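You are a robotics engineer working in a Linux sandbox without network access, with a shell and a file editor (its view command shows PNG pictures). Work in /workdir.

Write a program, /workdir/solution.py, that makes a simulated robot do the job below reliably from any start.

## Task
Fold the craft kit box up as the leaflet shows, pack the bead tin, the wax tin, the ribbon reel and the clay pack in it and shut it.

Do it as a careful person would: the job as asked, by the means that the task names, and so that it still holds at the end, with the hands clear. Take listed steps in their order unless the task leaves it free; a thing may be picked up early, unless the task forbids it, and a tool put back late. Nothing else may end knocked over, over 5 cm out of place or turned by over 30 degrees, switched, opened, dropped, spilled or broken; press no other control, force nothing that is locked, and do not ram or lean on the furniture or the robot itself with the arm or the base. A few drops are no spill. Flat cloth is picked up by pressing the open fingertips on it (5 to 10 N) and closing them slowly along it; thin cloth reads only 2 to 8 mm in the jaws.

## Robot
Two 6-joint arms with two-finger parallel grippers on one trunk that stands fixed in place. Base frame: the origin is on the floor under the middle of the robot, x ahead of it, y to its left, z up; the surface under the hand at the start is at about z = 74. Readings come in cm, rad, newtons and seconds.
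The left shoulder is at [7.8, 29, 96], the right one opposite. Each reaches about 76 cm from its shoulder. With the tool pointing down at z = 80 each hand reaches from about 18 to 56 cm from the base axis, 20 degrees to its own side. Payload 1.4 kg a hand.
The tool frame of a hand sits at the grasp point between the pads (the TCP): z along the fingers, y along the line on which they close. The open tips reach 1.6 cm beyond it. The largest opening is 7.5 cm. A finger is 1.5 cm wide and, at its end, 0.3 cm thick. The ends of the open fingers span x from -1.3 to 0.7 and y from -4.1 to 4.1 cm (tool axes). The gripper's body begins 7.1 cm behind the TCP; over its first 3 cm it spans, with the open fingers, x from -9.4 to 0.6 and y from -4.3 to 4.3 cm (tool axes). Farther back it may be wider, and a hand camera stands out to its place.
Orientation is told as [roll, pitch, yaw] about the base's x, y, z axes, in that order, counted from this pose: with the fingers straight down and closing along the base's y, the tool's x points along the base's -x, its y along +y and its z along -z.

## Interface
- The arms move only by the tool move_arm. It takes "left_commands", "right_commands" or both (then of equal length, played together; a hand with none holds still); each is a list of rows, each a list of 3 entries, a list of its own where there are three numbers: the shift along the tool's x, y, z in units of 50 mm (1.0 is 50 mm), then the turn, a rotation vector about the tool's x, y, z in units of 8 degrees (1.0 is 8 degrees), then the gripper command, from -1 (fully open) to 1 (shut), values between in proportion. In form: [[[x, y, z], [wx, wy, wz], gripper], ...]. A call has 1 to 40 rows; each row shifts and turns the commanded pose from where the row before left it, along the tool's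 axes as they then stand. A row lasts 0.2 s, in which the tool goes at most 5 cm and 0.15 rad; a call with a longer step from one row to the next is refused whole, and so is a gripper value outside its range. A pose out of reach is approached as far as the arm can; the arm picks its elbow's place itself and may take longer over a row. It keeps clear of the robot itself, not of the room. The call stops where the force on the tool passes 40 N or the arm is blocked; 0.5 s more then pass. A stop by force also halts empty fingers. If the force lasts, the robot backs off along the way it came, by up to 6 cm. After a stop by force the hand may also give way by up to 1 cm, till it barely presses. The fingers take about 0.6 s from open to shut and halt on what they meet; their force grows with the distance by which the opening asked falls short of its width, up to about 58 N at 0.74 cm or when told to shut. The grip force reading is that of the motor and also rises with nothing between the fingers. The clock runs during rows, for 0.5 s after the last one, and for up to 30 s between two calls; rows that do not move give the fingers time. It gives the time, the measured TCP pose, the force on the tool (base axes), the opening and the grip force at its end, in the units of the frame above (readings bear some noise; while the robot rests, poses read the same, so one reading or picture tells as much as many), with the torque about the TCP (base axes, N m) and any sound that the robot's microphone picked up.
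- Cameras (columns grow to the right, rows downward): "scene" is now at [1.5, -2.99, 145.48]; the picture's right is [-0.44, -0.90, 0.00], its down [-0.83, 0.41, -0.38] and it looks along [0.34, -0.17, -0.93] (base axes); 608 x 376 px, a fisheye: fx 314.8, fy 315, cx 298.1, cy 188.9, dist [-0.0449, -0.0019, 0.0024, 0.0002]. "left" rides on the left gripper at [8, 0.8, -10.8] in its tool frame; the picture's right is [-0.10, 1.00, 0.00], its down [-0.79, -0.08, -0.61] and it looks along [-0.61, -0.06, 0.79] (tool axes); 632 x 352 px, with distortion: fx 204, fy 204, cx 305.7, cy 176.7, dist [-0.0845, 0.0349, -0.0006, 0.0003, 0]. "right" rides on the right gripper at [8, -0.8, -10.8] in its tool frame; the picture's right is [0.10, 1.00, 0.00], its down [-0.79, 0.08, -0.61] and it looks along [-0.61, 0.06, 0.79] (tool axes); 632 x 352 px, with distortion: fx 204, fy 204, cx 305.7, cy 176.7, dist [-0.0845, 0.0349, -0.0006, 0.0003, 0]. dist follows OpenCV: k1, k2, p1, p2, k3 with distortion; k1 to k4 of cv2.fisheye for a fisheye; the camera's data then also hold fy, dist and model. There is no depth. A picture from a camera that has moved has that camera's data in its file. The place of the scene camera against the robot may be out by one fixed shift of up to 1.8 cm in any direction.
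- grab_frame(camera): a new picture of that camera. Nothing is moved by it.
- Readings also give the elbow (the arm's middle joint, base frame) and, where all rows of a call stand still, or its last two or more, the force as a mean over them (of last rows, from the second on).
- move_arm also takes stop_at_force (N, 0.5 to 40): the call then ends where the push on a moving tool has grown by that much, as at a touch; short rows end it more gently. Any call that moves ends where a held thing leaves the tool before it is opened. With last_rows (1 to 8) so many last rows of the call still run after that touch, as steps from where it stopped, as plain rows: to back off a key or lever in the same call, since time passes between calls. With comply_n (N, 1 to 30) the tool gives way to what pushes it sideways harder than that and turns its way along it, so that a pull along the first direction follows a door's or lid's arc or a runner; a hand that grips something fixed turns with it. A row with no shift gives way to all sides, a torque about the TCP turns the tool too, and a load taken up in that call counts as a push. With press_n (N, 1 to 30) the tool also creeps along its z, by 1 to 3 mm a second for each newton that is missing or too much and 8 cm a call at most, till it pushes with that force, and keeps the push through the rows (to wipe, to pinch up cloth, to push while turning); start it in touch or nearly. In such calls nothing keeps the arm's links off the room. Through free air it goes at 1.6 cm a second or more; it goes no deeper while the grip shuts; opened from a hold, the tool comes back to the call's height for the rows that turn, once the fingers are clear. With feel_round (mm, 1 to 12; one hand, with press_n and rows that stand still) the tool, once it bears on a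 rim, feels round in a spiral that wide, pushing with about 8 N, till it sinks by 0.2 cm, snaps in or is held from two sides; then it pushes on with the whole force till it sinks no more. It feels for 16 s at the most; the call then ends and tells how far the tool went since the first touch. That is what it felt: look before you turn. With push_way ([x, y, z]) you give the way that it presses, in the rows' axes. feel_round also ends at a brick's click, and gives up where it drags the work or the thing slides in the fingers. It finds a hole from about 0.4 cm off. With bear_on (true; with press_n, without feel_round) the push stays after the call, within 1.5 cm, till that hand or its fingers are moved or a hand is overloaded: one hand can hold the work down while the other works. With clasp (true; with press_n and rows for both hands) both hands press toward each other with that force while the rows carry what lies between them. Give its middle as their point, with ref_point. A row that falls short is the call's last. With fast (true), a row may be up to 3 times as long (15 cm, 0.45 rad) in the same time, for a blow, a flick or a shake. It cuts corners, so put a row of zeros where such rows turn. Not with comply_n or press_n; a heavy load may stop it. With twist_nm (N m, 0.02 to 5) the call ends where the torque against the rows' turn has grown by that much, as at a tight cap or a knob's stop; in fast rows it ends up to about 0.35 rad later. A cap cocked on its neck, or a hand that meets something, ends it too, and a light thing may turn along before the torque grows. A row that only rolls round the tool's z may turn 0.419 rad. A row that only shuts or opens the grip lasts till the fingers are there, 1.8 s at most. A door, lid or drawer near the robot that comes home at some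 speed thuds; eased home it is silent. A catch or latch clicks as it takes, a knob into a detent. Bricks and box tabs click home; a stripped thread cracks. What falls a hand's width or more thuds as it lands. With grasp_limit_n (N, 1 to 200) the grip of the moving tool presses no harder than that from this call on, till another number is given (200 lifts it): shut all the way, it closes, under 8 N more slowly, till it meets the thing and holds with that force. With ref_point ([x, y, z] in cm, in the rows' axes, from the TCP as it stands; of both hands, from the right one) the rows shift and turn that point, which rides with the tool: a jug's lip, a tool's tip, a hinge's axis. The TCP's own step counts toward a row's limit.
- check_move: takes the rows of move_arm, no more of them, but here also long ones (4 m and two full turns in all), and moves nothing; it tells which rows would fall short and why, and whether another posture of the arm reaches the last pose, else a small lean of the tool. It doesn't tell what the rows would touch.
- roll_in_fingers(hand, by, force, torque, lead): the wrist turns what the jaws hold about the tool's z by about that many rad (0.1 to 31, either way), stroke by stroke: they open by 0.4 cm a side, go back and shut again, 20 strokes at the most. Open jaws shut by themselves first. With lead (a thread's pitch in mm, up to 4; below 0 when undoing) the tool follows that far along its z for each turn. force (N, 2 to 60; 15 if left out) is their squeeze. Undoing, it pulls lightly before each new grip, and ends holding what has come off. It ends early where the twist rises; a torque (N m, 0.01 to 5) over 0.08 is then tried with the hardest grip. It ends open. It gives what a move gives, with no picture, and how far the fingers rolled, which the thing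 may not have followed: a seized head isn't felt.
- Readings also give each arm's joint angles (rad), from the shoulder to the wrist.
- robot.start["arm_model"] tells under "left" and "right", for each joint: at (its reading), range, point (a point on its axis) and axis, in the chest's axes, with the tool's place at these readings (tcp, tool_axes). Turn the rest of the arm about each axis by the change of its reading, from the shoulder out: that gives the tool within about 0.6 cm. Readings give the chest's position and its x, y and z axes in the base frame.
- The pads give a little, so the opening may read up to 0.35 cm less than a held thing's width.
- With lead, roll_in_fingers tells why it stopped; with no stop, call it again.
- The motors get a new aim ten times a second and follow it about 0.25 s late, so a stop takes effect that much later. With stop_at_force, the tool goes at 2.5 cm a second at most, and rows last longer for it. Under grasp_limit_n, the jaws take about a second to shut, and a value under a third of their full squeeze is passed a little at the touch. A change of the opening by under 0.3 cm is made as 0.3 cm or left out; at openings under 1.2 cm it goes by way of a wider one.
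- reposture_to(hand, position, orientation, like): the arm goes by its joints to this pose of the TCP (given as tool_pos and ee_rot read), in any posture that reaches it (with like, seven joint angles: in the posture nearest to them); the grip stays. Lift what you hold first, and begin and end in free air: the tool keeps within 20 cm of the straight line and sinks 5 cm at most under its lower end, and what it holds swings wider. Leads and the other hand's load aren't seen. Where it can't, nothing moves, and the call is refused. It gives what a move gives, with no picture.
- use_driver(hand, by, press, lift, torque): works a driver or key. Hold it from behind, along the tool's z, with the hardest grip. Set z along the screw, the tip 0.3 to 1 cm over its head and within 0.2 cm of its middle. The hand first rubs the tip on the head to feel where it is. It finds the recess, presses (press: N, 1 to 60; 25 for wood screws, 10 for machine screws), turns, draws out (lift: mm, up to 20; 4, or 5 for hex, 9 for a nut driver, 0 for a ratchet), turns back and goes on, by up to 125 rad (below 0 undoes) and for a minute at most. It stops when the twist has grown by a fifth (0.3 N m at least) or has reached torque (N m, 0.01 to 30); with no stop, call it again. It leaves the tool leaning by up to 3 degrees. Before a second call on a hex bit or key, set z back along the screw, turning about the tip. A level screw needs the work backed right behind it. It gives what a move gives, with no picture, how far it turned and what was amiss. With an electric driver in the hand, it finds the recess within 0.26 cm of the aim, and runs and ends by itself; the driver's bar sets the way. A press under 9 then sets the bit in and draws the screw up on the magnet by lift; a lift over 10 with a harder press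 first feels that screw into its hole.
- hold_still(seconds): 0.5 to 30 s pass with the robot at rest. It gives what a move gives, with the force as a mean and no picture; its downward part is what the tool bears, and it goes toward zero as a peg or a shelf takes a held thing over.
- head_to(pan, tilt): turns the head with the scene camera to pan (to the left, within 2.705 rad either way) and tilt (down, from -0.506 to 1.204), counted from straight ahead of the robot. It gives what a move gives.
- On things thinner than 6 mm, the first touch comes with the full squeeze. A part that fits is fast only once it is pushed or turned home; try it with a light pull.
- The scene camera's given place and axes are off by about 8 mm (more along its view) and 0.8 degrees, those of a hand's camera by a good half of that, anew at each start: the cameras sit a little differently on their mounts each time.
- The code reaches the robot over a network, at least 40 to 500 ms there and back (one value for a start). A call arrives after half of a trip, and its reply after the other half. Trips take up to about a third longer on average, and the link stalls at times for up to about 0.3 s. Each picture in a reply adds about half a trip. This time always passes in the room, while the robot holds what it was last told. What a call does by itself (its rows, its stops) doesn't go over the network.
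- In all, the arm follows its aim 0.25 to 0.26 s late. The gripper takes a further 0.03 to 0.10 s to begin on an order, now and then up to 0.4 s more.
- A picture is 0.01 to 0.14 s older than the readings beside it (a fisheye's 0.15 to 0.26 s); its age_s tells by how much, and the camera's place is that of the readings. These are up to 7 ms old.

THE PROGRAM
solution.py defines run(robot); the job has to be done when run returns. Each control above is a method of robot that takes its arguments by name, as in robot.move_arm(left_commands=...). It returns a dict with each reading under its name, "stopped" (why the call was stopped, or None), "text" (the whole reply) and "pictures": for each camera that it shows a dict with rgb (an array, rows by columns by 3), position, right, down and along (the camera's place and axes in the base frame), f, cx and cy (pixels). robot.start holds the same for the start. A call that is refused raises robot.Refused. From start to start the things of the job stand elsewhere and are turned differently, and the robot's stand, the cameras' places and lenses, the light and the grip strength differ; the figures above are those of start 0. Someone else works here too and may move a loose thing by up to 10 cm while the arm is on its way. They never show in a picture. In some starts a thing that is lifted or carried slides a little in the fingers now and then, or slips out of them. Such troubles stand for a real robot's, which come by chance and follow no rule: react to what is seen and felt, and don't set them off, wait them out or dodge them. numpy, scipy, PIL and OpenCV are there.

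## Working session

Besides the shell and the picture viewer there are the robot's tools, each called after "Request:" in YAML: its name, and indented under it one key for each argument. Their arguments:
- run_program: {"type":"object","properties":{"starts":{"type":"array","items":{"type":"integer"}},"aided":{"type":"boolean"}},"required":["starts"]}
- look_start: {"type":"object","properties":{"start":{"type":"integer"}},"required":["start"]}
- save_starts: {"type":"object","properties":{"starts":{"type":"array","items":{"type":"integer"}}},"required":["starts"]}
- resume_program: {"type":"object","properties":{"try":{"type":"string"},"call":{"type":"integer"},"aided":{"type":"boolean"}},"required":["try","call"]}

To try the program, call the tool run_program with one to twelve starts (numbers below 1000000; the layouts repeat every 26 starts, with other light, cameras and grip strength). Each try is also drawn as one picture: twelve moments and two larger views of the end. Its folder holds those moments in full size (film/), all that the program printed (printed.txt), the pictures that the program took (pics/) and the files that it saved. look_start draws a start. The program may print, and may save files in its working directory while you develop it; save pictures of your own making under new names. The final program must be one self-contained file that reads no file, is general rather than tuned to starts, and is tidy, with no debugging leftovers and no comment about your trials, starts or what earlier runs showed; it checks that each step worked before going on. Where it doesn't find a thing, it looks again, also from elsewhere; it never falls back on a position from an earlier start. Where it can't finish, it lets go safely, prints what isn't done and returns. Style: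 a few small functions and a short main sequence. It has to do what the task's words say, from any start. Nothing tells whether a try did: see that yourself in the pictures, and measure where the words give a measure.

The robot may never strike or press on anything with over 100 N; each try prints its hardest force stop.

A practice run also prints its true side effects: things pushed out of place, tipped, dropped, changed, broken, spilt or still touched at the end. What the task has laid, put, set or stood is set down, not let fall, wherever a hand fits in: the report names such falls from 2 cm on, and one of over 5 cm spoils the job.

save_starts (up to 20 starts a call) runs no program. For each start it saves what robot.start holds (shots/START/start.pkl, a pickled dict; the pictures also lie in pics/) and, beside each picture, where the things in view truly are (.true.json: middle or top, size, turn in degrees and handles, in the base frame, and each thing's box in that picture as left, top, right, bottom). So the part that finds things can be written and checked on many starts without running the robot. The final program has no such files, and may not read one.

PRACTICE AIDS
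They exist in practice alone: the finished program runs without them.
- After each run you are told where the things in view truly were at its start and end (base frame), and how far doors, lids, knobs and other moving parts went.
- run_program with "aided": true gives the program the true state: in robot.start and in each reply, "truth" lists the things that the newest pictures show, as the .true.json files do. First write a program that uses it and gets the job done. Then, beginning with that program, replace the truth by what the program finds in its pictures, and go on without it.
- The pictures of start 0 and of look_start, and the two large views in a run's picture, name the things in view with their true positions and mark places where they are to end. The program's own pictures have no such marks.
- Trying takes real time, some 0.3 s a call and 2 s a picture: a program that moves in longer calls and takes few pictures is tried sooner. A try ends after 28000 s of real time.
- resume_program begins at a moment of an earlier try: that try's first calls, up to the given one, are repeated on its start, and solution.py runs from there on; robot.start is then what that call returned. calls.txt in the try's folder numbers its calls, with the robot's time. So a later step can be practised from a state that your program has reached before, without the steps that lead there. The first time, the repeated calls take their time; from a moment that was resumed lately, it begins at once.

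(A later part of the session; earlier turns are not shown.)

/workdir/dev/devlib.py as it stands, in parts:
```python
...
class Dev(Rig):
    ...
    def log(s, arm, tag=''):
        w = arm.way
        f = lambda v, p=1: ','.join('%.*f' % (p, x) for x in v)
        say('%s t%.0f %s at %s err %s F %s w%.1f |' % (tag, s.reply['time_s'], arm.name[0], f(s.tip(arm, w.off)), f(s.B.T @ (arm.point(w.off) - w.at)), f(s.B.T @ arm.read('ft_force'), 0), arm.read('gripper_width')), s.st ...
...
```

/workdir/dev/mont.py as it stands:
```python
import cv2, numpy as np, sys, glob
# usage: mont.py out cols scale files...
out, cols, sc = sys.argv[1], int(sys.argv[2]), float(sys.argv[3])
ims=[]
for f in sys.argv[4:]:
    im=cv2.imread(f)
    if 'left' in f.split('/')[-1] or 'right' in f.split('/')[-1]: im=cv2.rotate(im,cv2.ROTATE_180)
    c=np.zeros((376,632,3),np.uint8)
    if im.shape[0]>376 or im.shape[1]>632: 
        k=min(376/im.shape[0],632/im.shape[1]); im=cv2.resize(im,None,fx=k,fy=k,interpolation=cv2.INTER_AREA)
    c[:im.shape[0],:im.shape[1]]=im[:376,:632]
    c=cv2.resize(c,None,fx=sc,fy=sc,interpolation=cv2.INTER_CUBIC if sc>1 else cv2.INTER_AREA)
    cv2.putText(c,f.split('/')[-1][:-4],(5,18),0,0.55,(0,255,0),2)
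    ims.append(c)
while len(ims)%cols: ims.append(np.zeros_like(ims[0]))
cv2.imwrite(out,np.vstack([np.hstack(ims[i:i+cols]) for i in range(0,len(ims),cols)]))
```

```bash
cd /workdir
cat > tmp/pk.py <<'E'
import cv2,numpy as np,pickle
ims=[]
for s in (1,4,2,13,17,22):
    S=pickle.load(open(f'shots/{s}/start.pkl','rb'))
    for c in ('scene','left'):
        rgb=S['pictures'][c]['rgb']; l=np.log(cv2.GaussianBlur(rgb.astype('f'),(0,0),.8)+12); m=l[...,0]+l[...,2]-2*l[...,1]
        a=cv2.resize(rgb[...,::-1],(456,270)); b=cv2.resize(cv2.applyColorMap(np.clip((m+.3)*255/1.0,0,255).astype('u1'),cv2.COLORMAP_TURBO),(456,270))
        ims+= [a,b]
cv2.imwrite('tmp/a.png',np.vstack([np.hstack(ims[i:i+4]) for i in range(0,len(ims),4)]))
E
python3 tmp/pk.py
```

```text
(no output)
```

View /workdir/tmp/a.png

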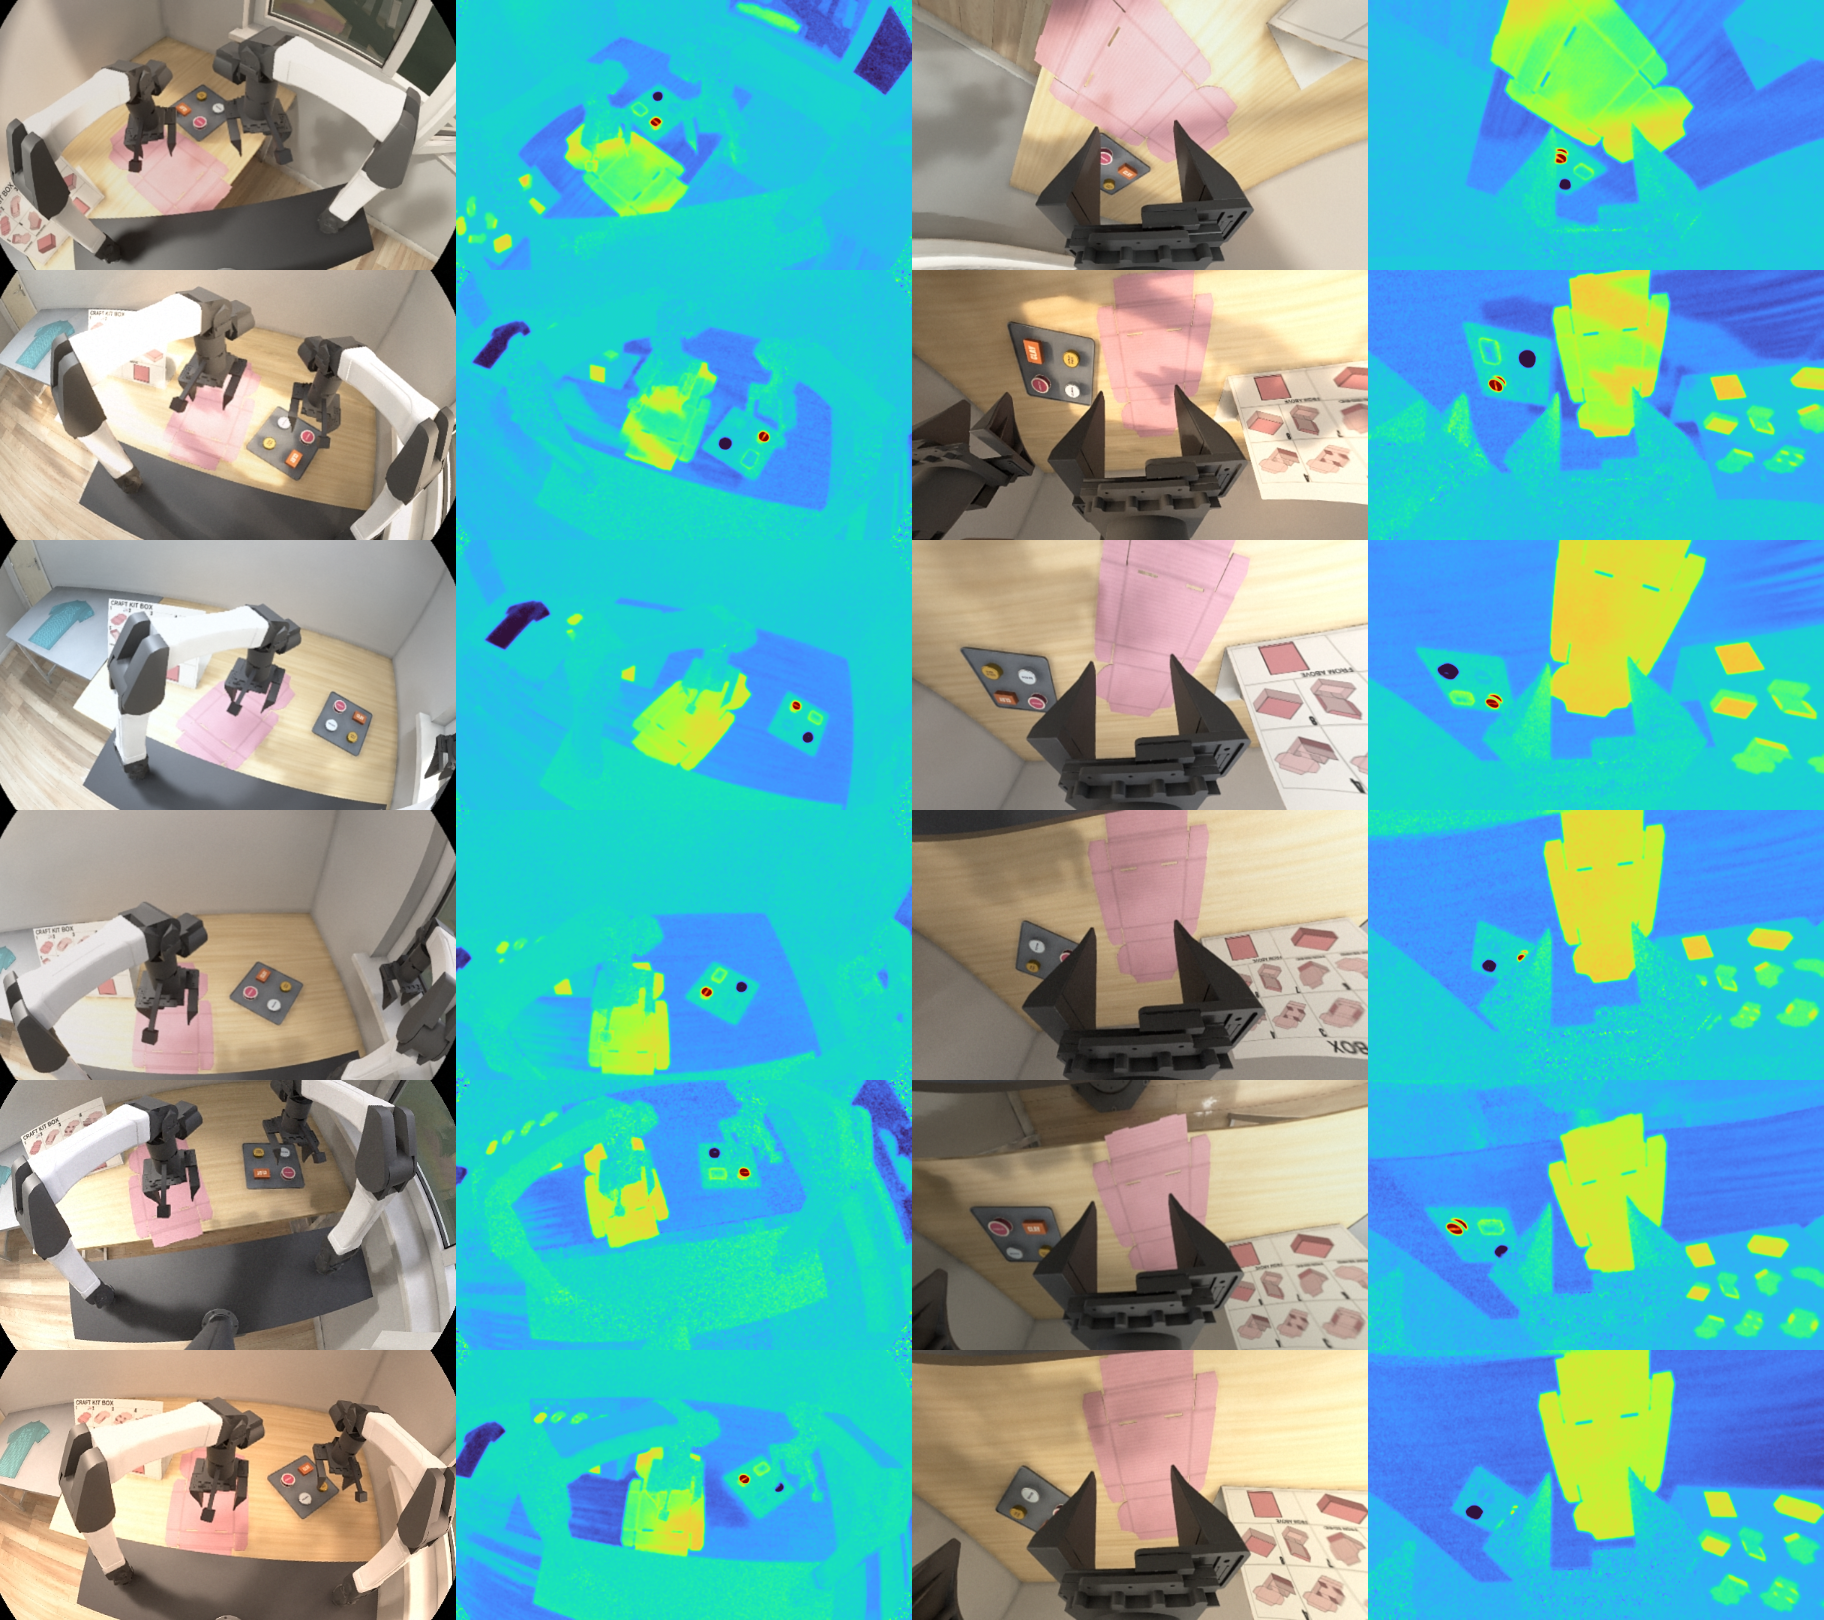

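```bash
cd /workdir; cat dev/p1_motion.py
```

```text
from collections import namedtuple
from copy import copy

import cv2
import numpy as np
from scipy.spatial.transform import Rotation

TABLE = 74.0
DOWN = np.diag([-1.0, 1.0, -1.0])
TIP = np.array([-0.3, 0.0, 1.6])
WRIST = np.array([-4.4, 0.0, -16.63])
UPPER, FORE, LINK, BEND = 26.4, 25.225, 7.4, 0.2402
LOW = np.array([-2.5, -1.5, 0.34, -1.53, 0.05, -2.05])
HIGH = np.array([2.5, 2.03, 3.0, 1.53, 3.09, 2.05])
STIFFNESS = np.array([80.0, 80, 80, 10, 10, 10])
PLAY = np.radians([0.25, 1.15, 0.95, 0.9, 0.6, 0.9])
OPEN = 7.5

# A point of the tool (off) is to be at a place (at), turned as R, with this opening, pushing with this force.
Way = namedtuple('Way', 'at R off width force')


def vec(*a):
    return np.array(a, float)


def turn(axis, degrees):
    """Rotation matrices about x (0), y (1) or z (2)."""
    a = np.radians(degrees)
    i, j = (axis + 1) % 3, (axis + 2) % 3
    R = np.zeros(np.shape(a) + (3, 3))
    R[..., axis, axis] = 1
    R[..., i, i] = R[..., j, j] = np.cos(a)
    R[..., j, i], R[..., i, j] = np.sin(a), -np.sin(a)
    return R


def apply(R, v):
    return np.einsum('...ij,...j->...i', R, v)


def inverse(side, p, R):
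    """Joint angles for TCP poses; side is 1 for the left arm and -1 for the right one."""
    w = p + apply(R, WRIST) - vec(6, 30 * side, 96)
    heading = np.arctan2(w[..., 1], w[..., 0])
    M = turn(2, -np.degrees(heading)) @ R @ DOWN
    pitch = np.arctan2(M[..., 0, 2], M[..., 2, 2])
    r = np.hypot(w[..., 0], w[..., 1]) - 2 + LINK * np.sin(pitch)
    z = w[..., 2] + LINK * np.cos(pitch)
    c = (r * r + z * z - UPPER ** 2 - FORE ** 2) / (2 * UPPER * FORE)
    elbow = np.arccos(np.clip(c, -1, 1))
    q2 = np.arctan2(r, z) - np.arctan2(FORE * np.sin(elbow), UPPER + FORE * np.cos(elbow))
    q3 = elbow + BEND - np.maximum(c - 1, 0)
    return np.stack([-side * heading, q2, q3, np.pi + pitch - q2 - q3,
                     np.pi / 2 - side * np.arcsin(np.clip(M[..., 1, 2], -1, 1)),
                     side * np.arctan2(M[..., 1, 0], M[..., 1, 1])], -1)


def forward(side, q):
    """TCP place and axes, and a point and the axis of each joint."""
    d = np.degrees(q)
    H = turn(2, -side * d[..., 0])
    A = H @ turn(1, d[..., 1])
    B = A @ turn(1, d[..., 2] - np.degrees(BEND))
    C = H @ turn(1, d[..., 1:4].sum(-1) - 180)
    R = C @ turn(0, side * (d[..., 4] - 90)) @ turn(2, side * d[..., 5]) @ DOWN
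    shoulder = vec(6, 30 * side, 96) + 2 * H[..., 0]
    elbow = shoulder + UPPER * A[..., 2]
    knuckle = elbow + FORE * B[..., 2]
    wrist = knuckle - LINK * C[..., 2]
    points = np.stack([shoulder - 2 * H[..., 0], shoulder, elbow, knuckle, wrist, wrist], -2)
    axes = np.stack([-side * H[..., 2], H[..., 1], H[..., 1], H[..., 1], side * C[..., 0], -side * R[..., 2]], -2)
    return wrist - apply(R, WRIST), R, points, axes


def loaded(side, at, R, off, force):
    """Joint angles of a pose, and the angles to aim at so that the soft arm pushes with a force there."""
    q = inverse(side, at - apply(R, off), R)
    _, _, points, axes = forward(side, q)
    torque = np.einsum('...ij,...j->...i', np.cross(axes, (at[..., None, :] - points) / 100), force)
    return q, q + torque / STIFFNESS


def slack(q):
    """How far the joints are from their ends, in rad."""
    return np.minimum(q - LOW, HIGH - q).min(-1)


def between(a, b, step, n=1):
    """Ways from a to b, a row apart."""
    spin = Rotation.from_matrix(a.R.T @ b.R).as_rotvec()
    span = max(np.linalg.norm(b.at - a.at), np.linalg.norm(spin) * 14, np.linalg.norm(b.force - a.force) / 4)
    n = max(n, int(np.ceil(span / step)))
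    mix = lambda x, y, t: x + (y - x) * t
    return [Way(mix(a.at, b.at, t), a.R @ Rotation.from_rotvec(spin * t).as_matrix(), mix(a.off, b.off, t),
                a.width if b.width is None else mix(a.width, b.width, t), mix(a.force, b.force, t)) for t in np.arange(1, n + 1) / n]


class Arm:
    """Turns wanted poses into rows, making up for the softness and the friction of the joints."""

    def __init__(self, rig, name):
        self.rig, self.name, self.side = rig, name, 1 if name == 'left' else -1
        self.adopt()

    def read(self, what):
        return np.array(self.rig.reply[f'{self.name}_{what}'], float)

    def pose(self):
        return self.read('tool_pos'), Rotation.from_euler('xyz', self.read('ee_rot')).as_matrix() @ DOWN

    def point(self, off=TIP):
        p, R = self.pose()
        return p + R @ off

    def adopt(self, width=None):
        p, R = self.aim = self.pose()
        self.way = Way(p + R @ TIP, R, TIP, float(self.read('gripper_width')) if width is None else width, np.zeros(3))
        self.q, self.play = inverse(self.side, p, R), np.zeros(6)

    def anchor(self):
        """Makes the commanded pose a known one again."""
        self.adopt(self.way.width)
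        p, R = self.aim
        self.rig.call('reposture_to', hand=self.name, position=p.tolist(),
                      orientation=Rotation.from_matrix(R @ DOWN).as_euler('xyz').tolist())

    def here(self, goal):
        """The present way, told for the same point of the tool as the goal."""
        return self.way._replace(at=self.way.at + self.way.R @ (goal.off - self.way.off), off=goal.off)

    def rows(self, ways, step, n=1):
        rows = []
        for goal in ways:
            for way in between(self.here(goal), goal, step, n):
                q, aim = loaded(self.side, way.at, way.R, way.off, way.force)
                self.play = np.clip(self.play + (q - self.q) / 0.008, -1, 1)
                self.q = q
                rows += self.reach(*forward(self.side, np.clip(aim + PLAY * self.play, LOW, HIGH))[:2], way.width)
            self.way = way
        return rows

    def reach(self, p, R, width):
        p0, R0 = self.aim
        spin = Rotation.from_matrix(R0.T @ R).as_rotvec()
        n = int(max(np.linalg.norm(p - p0) / 4.9, np.linalg.norm(spin) / 0.147)) + 1
        self.aim = p, R
        return [[((R0 @ Rotation.from_rotvec(spin * i / n).as_matrix()).T @ (p - p0) / n / 5).tolist(),
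                 (spin / n / np.radians(8)).tolist(), float(np.clip(1 - 2 * width / OPEN, -1, 1))] for i in range(n)]

    def go(self, ways, step=1.0, still=0, **options):
        """Plays the ways; tells whether they ran to their end."""
        rows = self.rows(ways, step)
        rows += [[[0, 0, 0], [0, 0, 0], rows[-1][2]]] * still
        for i in range(0, len(rows), 40):
            if self.rig.call('move_arm', **{self.name + '_commands': rows[i:i + 40]}, **options)['stopped']:
                self.anchor()
                return False
        return True

    def grip(self, width, limit=200, still=0):
        return self.go([self.way._replace(width=width)], still=still, grasp_limit_n=limit)

    def swing(self, way):
        """Goes to a way by the joints."""
        q0, q1 = self.q, inverse(self.side, way.at - way.R @ way.off, way.R)
        n = int(np.abs(q1 - q0).max() / 0.1) + 1
        p, R = forward(self.side, q0 + (q1 - q0) * np.arange(1, n + 1)[:, None] / n)[:2]
        return self.go([way._replace(at=p[i] + R[i] @ way.off, R=R[i]) for i in range(n)], step=4.5)


class Rig:
    def __init__(self, robot):
        self.robot, self.reply = robot, robot.start
        self.left, self.right = Arm(self, 'left'), Arm(self, 'right')

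    def call(self, control, **arguments):
        self.reply = getattr(self.robot, control)(**arguments)
        return self.reply

    def together(self, moves, step=1.0, **options):
        """Plays lists of ways of the two arms side by side, way for way."""
        rows = {arm: [] for arm in moves}
        for ways in zip(*moves.values()):
            n = max(len(between(arm.here(way), way, step)) for arm, way in zip(moves, ways))
            for arm, way in zip(moves, ways):
                rows[arm] += arm.rows([way], step, n)
            for part in rows.values():
                part += [[[0, 0, 0], [0, 0, 0], part[-1][2]]] * (max(map(len, rows.values())) - len(part))
        for i in range(0, len(rows[self.left]), 40):
            if self.call('move_arm', left_commands=rows[self.left][i:i + 40], right_commands=rows[self.right][i:i + 40], **options)['stopped']:
                self.left.anchor(), self.right.anchor()
                return False
        return True

    def picture(self, camera):
        return self.robot.grab_frame(camera=camera)['pictures'][camera]
```

```bash
cd /workdir; cat dev/p2_model.py; cat dev/devlib.py; cat dev/vz.py; cat dev/mk.sh dev/last.sh
```

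```text
# ---------------------------------------------------------------- the box, the hands and the planner

CARD = 0.3


def across(points):
    """A panel that is the same on both sides of the blank's middle line."""
    return points + [(u, -v) for u, v in reversed(points)]


# The flat blank: u runs from the front to the lid, v to the left. Each panel: parent, point and axis of its crease, outline.
PANELS = {
    'base': (None, None, None, across([(-7.65, 8.65), (7.65, 8.65)])),
    'front': ('base', (-7.65, 0), (0, 1), across([(-12.45, 8.75), (-7.65, 8.75)])),
    'top': ('front', (-12.45, 0), (0, 1), across([(-13.14, 8.4), (-12.45, 8.4)])),
    'inner': ('top', (-13.14, 0), (0, 1), across([(-17.7, 8.35), (-13.14, 8.35)])),
    'back': ('base', (7.65, 0), (0, -1), across([(7.65, 8.6), (12.45, 8.6)])),
    'lid': ('back', (12.45, 0), (0, -1), across([(12.45, 8.2), (26.75, 8.2)])),
    'tuck': ('lid', (26.75, 0), (0, -1), across([(26.75, 7.5), (30.8, 6.5)])),
}
for s, name in ((1, 'left'), (-1, 'right')):
    for part, parent, point, axis, outline in (
            ('side', 'base', (0, 8.65), (s, 0), [(-7.32, 8.65), (7.32, 8.65), (7.32, 13.45), (-7.32, 13.45)]),
            ('front ear', name + ' side', (-7.32, 0), (0, 1), [(-7.32, 8.9), (-7.32, 13.35), (-12.2, 13.35), (-13.15, 12.4), (-13.15, 8.9)]),
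            ('back ear', name + ' side', (7.32, 0), (0, -1), [(7.32, 8.9), (7.32, 13.35), (11.8, 13.35), (12.7, 12.4), (12.7, 8.9)]),
            ('wing', 'lid', (0, 8.2), (s, 0), [(12.8, 8.2), (14.5, 10.3), (16, 11.5), (17.8, 12.1), (25.1, 12.1), (26.2, 8.2)])):
        PANELS[f'{name} {part}'] = (parent, (point[0], s * point[1]), axis, [(u, s * v) for u, v in outline])


class Box:
    """Where the box is and how far each crease is folded, in degrees."""

    def __init__(self, x, y, yaw, angles=()):
        self.origin, self.yaw, self.R = vec(x, y, TABLE), yaw, turn(2, yaw)
        self.angles = {**dict.fromkeys(PANELS, 0.0), **dict(angles)}

    def folded(self, **angles):
        box = copy(self)
        box.angles = {**self.angles, **{k.replace('_', ' '): a for k, a in angles.items()}}
        return box

    def tilted(self, degrees, u):
        """The box tipped about a line across its base; the front rises with the angle."""
        box = self.folded()
        box.R = self.R @ turn(1, degrees)
        box.origin = self.origin + (self.R - box.R) @ vec(u, 0, 0)
        return box

    def frame(self, panel):
        """Turn and shift that take a panel from the flat blank to its place, in the box's axes."""
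        parent, point, axis, _ = PANELS[panel]
        if parent is None:
            return np.eye(3), vec(0, 0, CARD / 2)
        R, t = self.frame(parent)
        fold, point = turn(int(axis[0] == 0), sum(axis) * self.angles[panel]), vec(*point, 0)
        return R @ fold, t + R @ (point - fold @ point)

    def on(self, panel, u, v, w=0.0):
        R, t = self.frame(panel)
        return R @ vec(u, v, w) + t

    def world(self, p):
        return self.origin + np.asarray(p) @ self.R.T

    def local(self, p):
        return (p - self.origin) @ self.R

    def distance(self, points, panels=PANELS):
        """How far points are from the nearest of these panels."""
        points, least = self.local(points), np.inf
        for panel in panels:
            R, t = self.frame(panel)
            outline = np.pad(PANELS[panel][3], ((0, 0), (0, 1)))
            p = (points - t) @ R
            least = np.minimum(least, np.linalg.norm(p - np.clip(p, outline.min(0), outline.max(0)), axis=-1))
        return least - CARD / 2

    def way(self, at, R, width=None, force=(0, 0, 0), off=TIP):
        """A way given in the box's axes."""
        return Way(self.world(at), self.R @ R @ DOWN, off, width, self.R @ vec(*force))


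def finger(width, side):
    """The end of one finger in the tool's frame."""
    return TIP + vec(0, side * width / 2, 0)


def hand_balls(side, width):
    """Balls that fill the hand, in the tool's frame: x, y, z and radius."""
    balls = [(x, y, -7, 1.9) for x in (-7.5, -4.4, -1.3) for y in (-2.5, 0, 2.5)]
    balls += [(-4.4, 0, z, 3.2) for z in (-11, -14, -17)] + [(x, 0.8 * side, -12, r) for x, r in ((1, 1.4), (4, 1.4), (8.7, 2.4))]
    for s in (-1, 1):
        balls += [(x, s * (width / 2 + r), z, r) for x, z, r in (
            (-0.2, 0.9, 0.4), (-0.2, -1, 0.55), (-1.9, -1, 0.55), (-0.5, -3.3, 1), (-3.4, -3.3, 1), (-1, -5, 1.4), (-5.5, -5, 1.4))]
    return np.array(balls)


def arm_balls(side, q, width):
    """Balls that fill the hand, the wrist and the forearm at these joint angles."""
    p, R, joints, _ = forward(side, q)
    hand = hand_balls(side, width)
    elbow, knuckle, wrist = joints[:, 2:3], joints[:, 3:4], joints[:, 4:5]
    centres = [p[:, None] + hand[:, :3] @ R.transpose(0, 2, 1), (wrist + knuckle) / 2]
    centres += [knuckle + (elbow - knuckle) * t for t in (0, 0.2, 0.4, 0.6)]
    return np.concatenate(centres, 1), np.concatenate([hand[:, 3], np.full(5, 4.0)])


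def apart(a, b):
    """The least distance between two sets of balls."""
    (p, r), (q, s) = a, b
    return (np.linalg.norm(p[..., :, None, :] - q[..., None, :, :], axis=-1) - r[:, None] - s).min()


class Plan:
    """Ways of one arm with their cost: own preference, joint limits and nearness to the robot's own mount."""

    def __init__(self, arm, ways, cost=0.0, **notes):
        self.arm, self.ways, self.notes = arm, ways, notes
        at, R, off, force = (np.array([getattr(w, k) for w in ways]) for k in ('at', 'R', 'off', 'force'))
        q, aim = loaded(arm.side, at, R, off, force)
        self.slack = min(slack(q).min(), slack(aim).min())
        self.balls = centres, radii = arm_balls(arm.side, q, max(w.width or 0 for w in ways))
        self.mount = (np.hypot(np.maximum(centres[..., 0] - 17.5, 0), np.maximum(centres[..., 2] - 88, 0)) - radii).min()
        self.cost = cost + 300 * max(0.2 - self.slack, 0) + 1000 * (self.slack < 0.03) + 15 * max(2.5 - self.mount, 0)

    def keep_from(self, balls, distance=3.0):
        self.gap = apart(self.balls, balls)
        self.cost += 15 * max(distance - self.gap, 0)
        return self

    def keep_off(self, box, distance=0.7, panels=PANELS, ways=slice(None)):
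        self.room = (box.distance(self.balls[0][ways], panels) - self.balls[1]).min()
        self.cost += 30 * max(distance - self.room, 0)
        return self


def cheapest(plans):
    return min(plans, key=lambda plan: plan.cost)


def cheapest_pair(first, second, distance=4.0):
    """The best plan for a hand that holds still in its last way, and the best one for the other hand beside it."""
    first, second = (sorted(plans, key=lambda plan: plan.cost)[:60] for plans in (first, second))
    best = np.inf, None, None
    for a in first:
        for b in second:
            if a.cost + b.cost < best[0]:
                gap = apart((a.balls[0][-1], a.balls[1]), b.balls)
                cost = a.cost + b.cost + 15 * max(distance - gap, 0)
                if cost < best[0]:
                    best, b.gap = (cost, a, b), gap
    return best[1:]


import pickle, time
np.set_printoptions(legacy="1.25", precision=1, suppress=True, linewidth=200)
LOG = open('log.txt', 'w')
def say(*a): print(*[round(x, 1) if isinstance(x, float) else x for x in a], file=LOG, flush=True)
SHORT = {'front wall': 'F', 'wall top': 'T', 'inner wall': 'I', 'right side': 'RS', 'left side': 'LS', 'right front ear': 'rfe', 'left front ear': 'lfe',
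         'right back ear': 'rbe', 'left back ear': 'lbe', 'back wall': 'B', 'lid': 'L', 'left lid wing': 'lw', 'lid flap': 'tk', 'right lid wing': 'rw'}
rx = lambda d: turn(0, d); ry = lambda d: turn(1, d); rz = lambda d: turn(2, d)
class Dev(Rig):
    def __init__(s, robot):
        s.T = {}; s.shots = []; super().__init__(robot); s.note(s.reply)
    def note(s, r):
        for t in r.get('truth', []): s.T[t['name']] = t
        b = s.T.get('craft kit box')
        if b: s.c = vec(b['centre'][0], b['centre'][1], TABLE); s.B = rz(b['yaw'] + 90)
    def call(s, control, **a):
        r = super().call(control, **a); s.note(r)
        if r['stopped']: say('   STOP', r['stopped'][:110])
        for l in r['text'].lower().split('\n'):
            if any(x in l for x in ('sound', 'heard', 'click', 'thud', 'micro')): say('   SOUND', l[:150])
        return r
    def picture(s, camera):
        x = s.robot.grab_frame(camera=camera); s.note(x); P = x['pictures'][camera]
        s.shots.append(dict(camera=camera, P=P, T=dict(s.T), r={k: v for k, v in s.reply.items() if k not in ('pictures', 'text', 'arm_model', 'truth')}))
        pickle.dump(s.shots, open('shots.pkl', 'wb'))
        return P
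    def pic(s, *cams):
        for c in cams: s.picture(c)
    @property
    def box(s):
        N = {'front wall': 'front', 'wall top': 'top', 'inner wall': 'inner', 'back wall': 'back', 'left lid wing': 'left wing', 'right lid wing': 'right wing', 'tuck flap': 'tuck', 'lid flap': 'tuck'}
        b = s.T['craft kit box']
        t = b['tilt'] if b['tilt'] > 8 else 0
        return Box(*(vec(*b['centre']) - rz(b['yaw'] + 90) @ vec(7.65 * (1 - np.cos(np.radians(t))), 0, 0))[:2], b['yaw'] + 90, {N.get(n[14:], n[14:]): t['now'] for n, t in s.T.items() if 'now' in t})
    def ang(s, short):
        return next(t['now'] for n, t in s.T.items() if SHORT.get(n[14:], n[14:]) == short)
    def W(s, at, Rb, width=None, F=(0, 0, 0), off=TIP):
        return Way(s.c + s.B @ vec(*at), s.B @ Rb @ DOWN, off, width, s.B @ vec(*F))
    def tip(s, arm, off=TIP): return s.B.T @ (arm.point(off) - s.c)
    def log(s, arm, tag=''):
        w = arm.way
        f = lambda v, p=1: ','.join('%.*f' % (p, x) for x in v)
        say('%s t%.0f %s at %s err %s F %s w%.1f |' % (tag, s.reply['time_s'], arm.name[0], f(s.tip(arm, w.off)), f(s.B.T @ (arm.point(w.off) - w.at)), f(s.B.T @ arm.read('ft_force'), 0), arm.read('gripper_width')), s.state())
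    def state(s):
        b = s.T.get('craft kit box')
        if not b: return ''
        now = {SHORT.get(n[14:], n[14:]): round(t['now']) for n, t in s.T.items() if 'now' in t}; old = getattr(s, 'old', {}); s.old = dict(old)
        new = {k: v for k, v in now.items() if abs(v - old.get(k, 0)) >= 1}; s.old.update(new)
        return 'box %.1f %.1f %.1f y%d t%d ' % (*b['centre'], b['yaw'] + 90, b['tilt']) + ' '.join('%s%d' % kv for kv in new.items())
    def go(s, arm, ways, tag='', **kw):
        ok = arm.go(ways, **kw)
        if tag: s.log(arm, tag)
        return ok

def show(tag, *plans):
    for p in plans: say('PLAN', tag, p.arm.name, p.notes, 'cost %.0f slack %.2f mount %.1f gap %.1f room %.1f' % (p.cost, p.slack, p.mount, getattr(p, 'gap', 99), getattr(p, 'room', 99)))
def begin(robot):
    D = Dev(robot); D.left.anchor(); D.right.anchor(); D.pic('scene'); return D, D.left, D.right
exec(open('/workdir/dev/p1_motion.py').read())
import pickle,sys
np.set_printoptions(precision=2, suppress=True, linewidth=200)
def proj(P,X):
    Q=(X-np.array(P['position']))@np.array([P['right'],P['down'],P['along']]).T; k=P['dist']
    if P['model']=='radial':
        x,y=Q[...,0]/np.maximum(Q[...,2],1e-3),Q[...,1]/np.maximum(Q[...,2],1e-3); r2=x*x+y*y; g=1+k[0]*r2+k[1]*r2*r2
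        x,y=x*g+2*k[2]*x*y+k[3]*(r2+2*x*x),y*g+k[2]*(r2+2*y*y)+2*k[3]*x*y
    else:
        r=np.hypot(Q[...,0],Q[...,1])+1e-9; th=np.arctan2(r,Q[...,2]); td=th*(1+k[0]*th**2+k[1]*th**4+k[2]*th**6+k[3]*th**8); x,y=td*Q[...,0]/r,td*Q[...,1]/r
    return np.stack([P['f']*x+P['cx'],P['fy']*y+P['cy']],-1)
def rect(P,o,a,b,ra,rb,sc,grid=2):
    A,B=np.meshgrid(np.arange(ra[0],ra[1],1/sc),np.arange(rb[1],rb[0],-1/sc))
    m=proj(P,o+A[...,None]*a+B[...,None]*b).astype('f')
    im=cv2.remap(P['rgb'][...,::-1].copy(),m[...,0],m[...,1],cv2.INTER_CUBIC)
    if grid:
      for x in range(int(ra[0]),int(ra[1])+1):
        for y in range(int(rb[0]),int(rb[1])+1):
            if x%grid==0 and y%grid==0: cv2.circle(im,(int((x-ra[0])*sc),int((rb[1]-y)*sc)),2 if x%10==0 and y%10==0 else 1,(255,0,0) if x and y else (0,0,255),-1)
    return im
#!/bin/bash
cd /workdir/dev; cat p[0-9]_*.py devlib.py "$@" > ../solution.py; python3 -m py_compile ../solution.py
#!/bin/bash
# prints log of the newest run and builds tmp/a.png ; args: cols scale
cd /workdir; d=$(ls -d runs/* | tail -1); echo $d; cut -c1-300 $d/log.txt; tail -5 $d/printed.txt
f=$(ls $d/pics/*.png | grep -v 000_ | tail -n +${3:-1}); [ -n "$f" ] && python3 dev/mont.py tmp/a.png ${1:-4} ${2:-0.7} $f; date
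```

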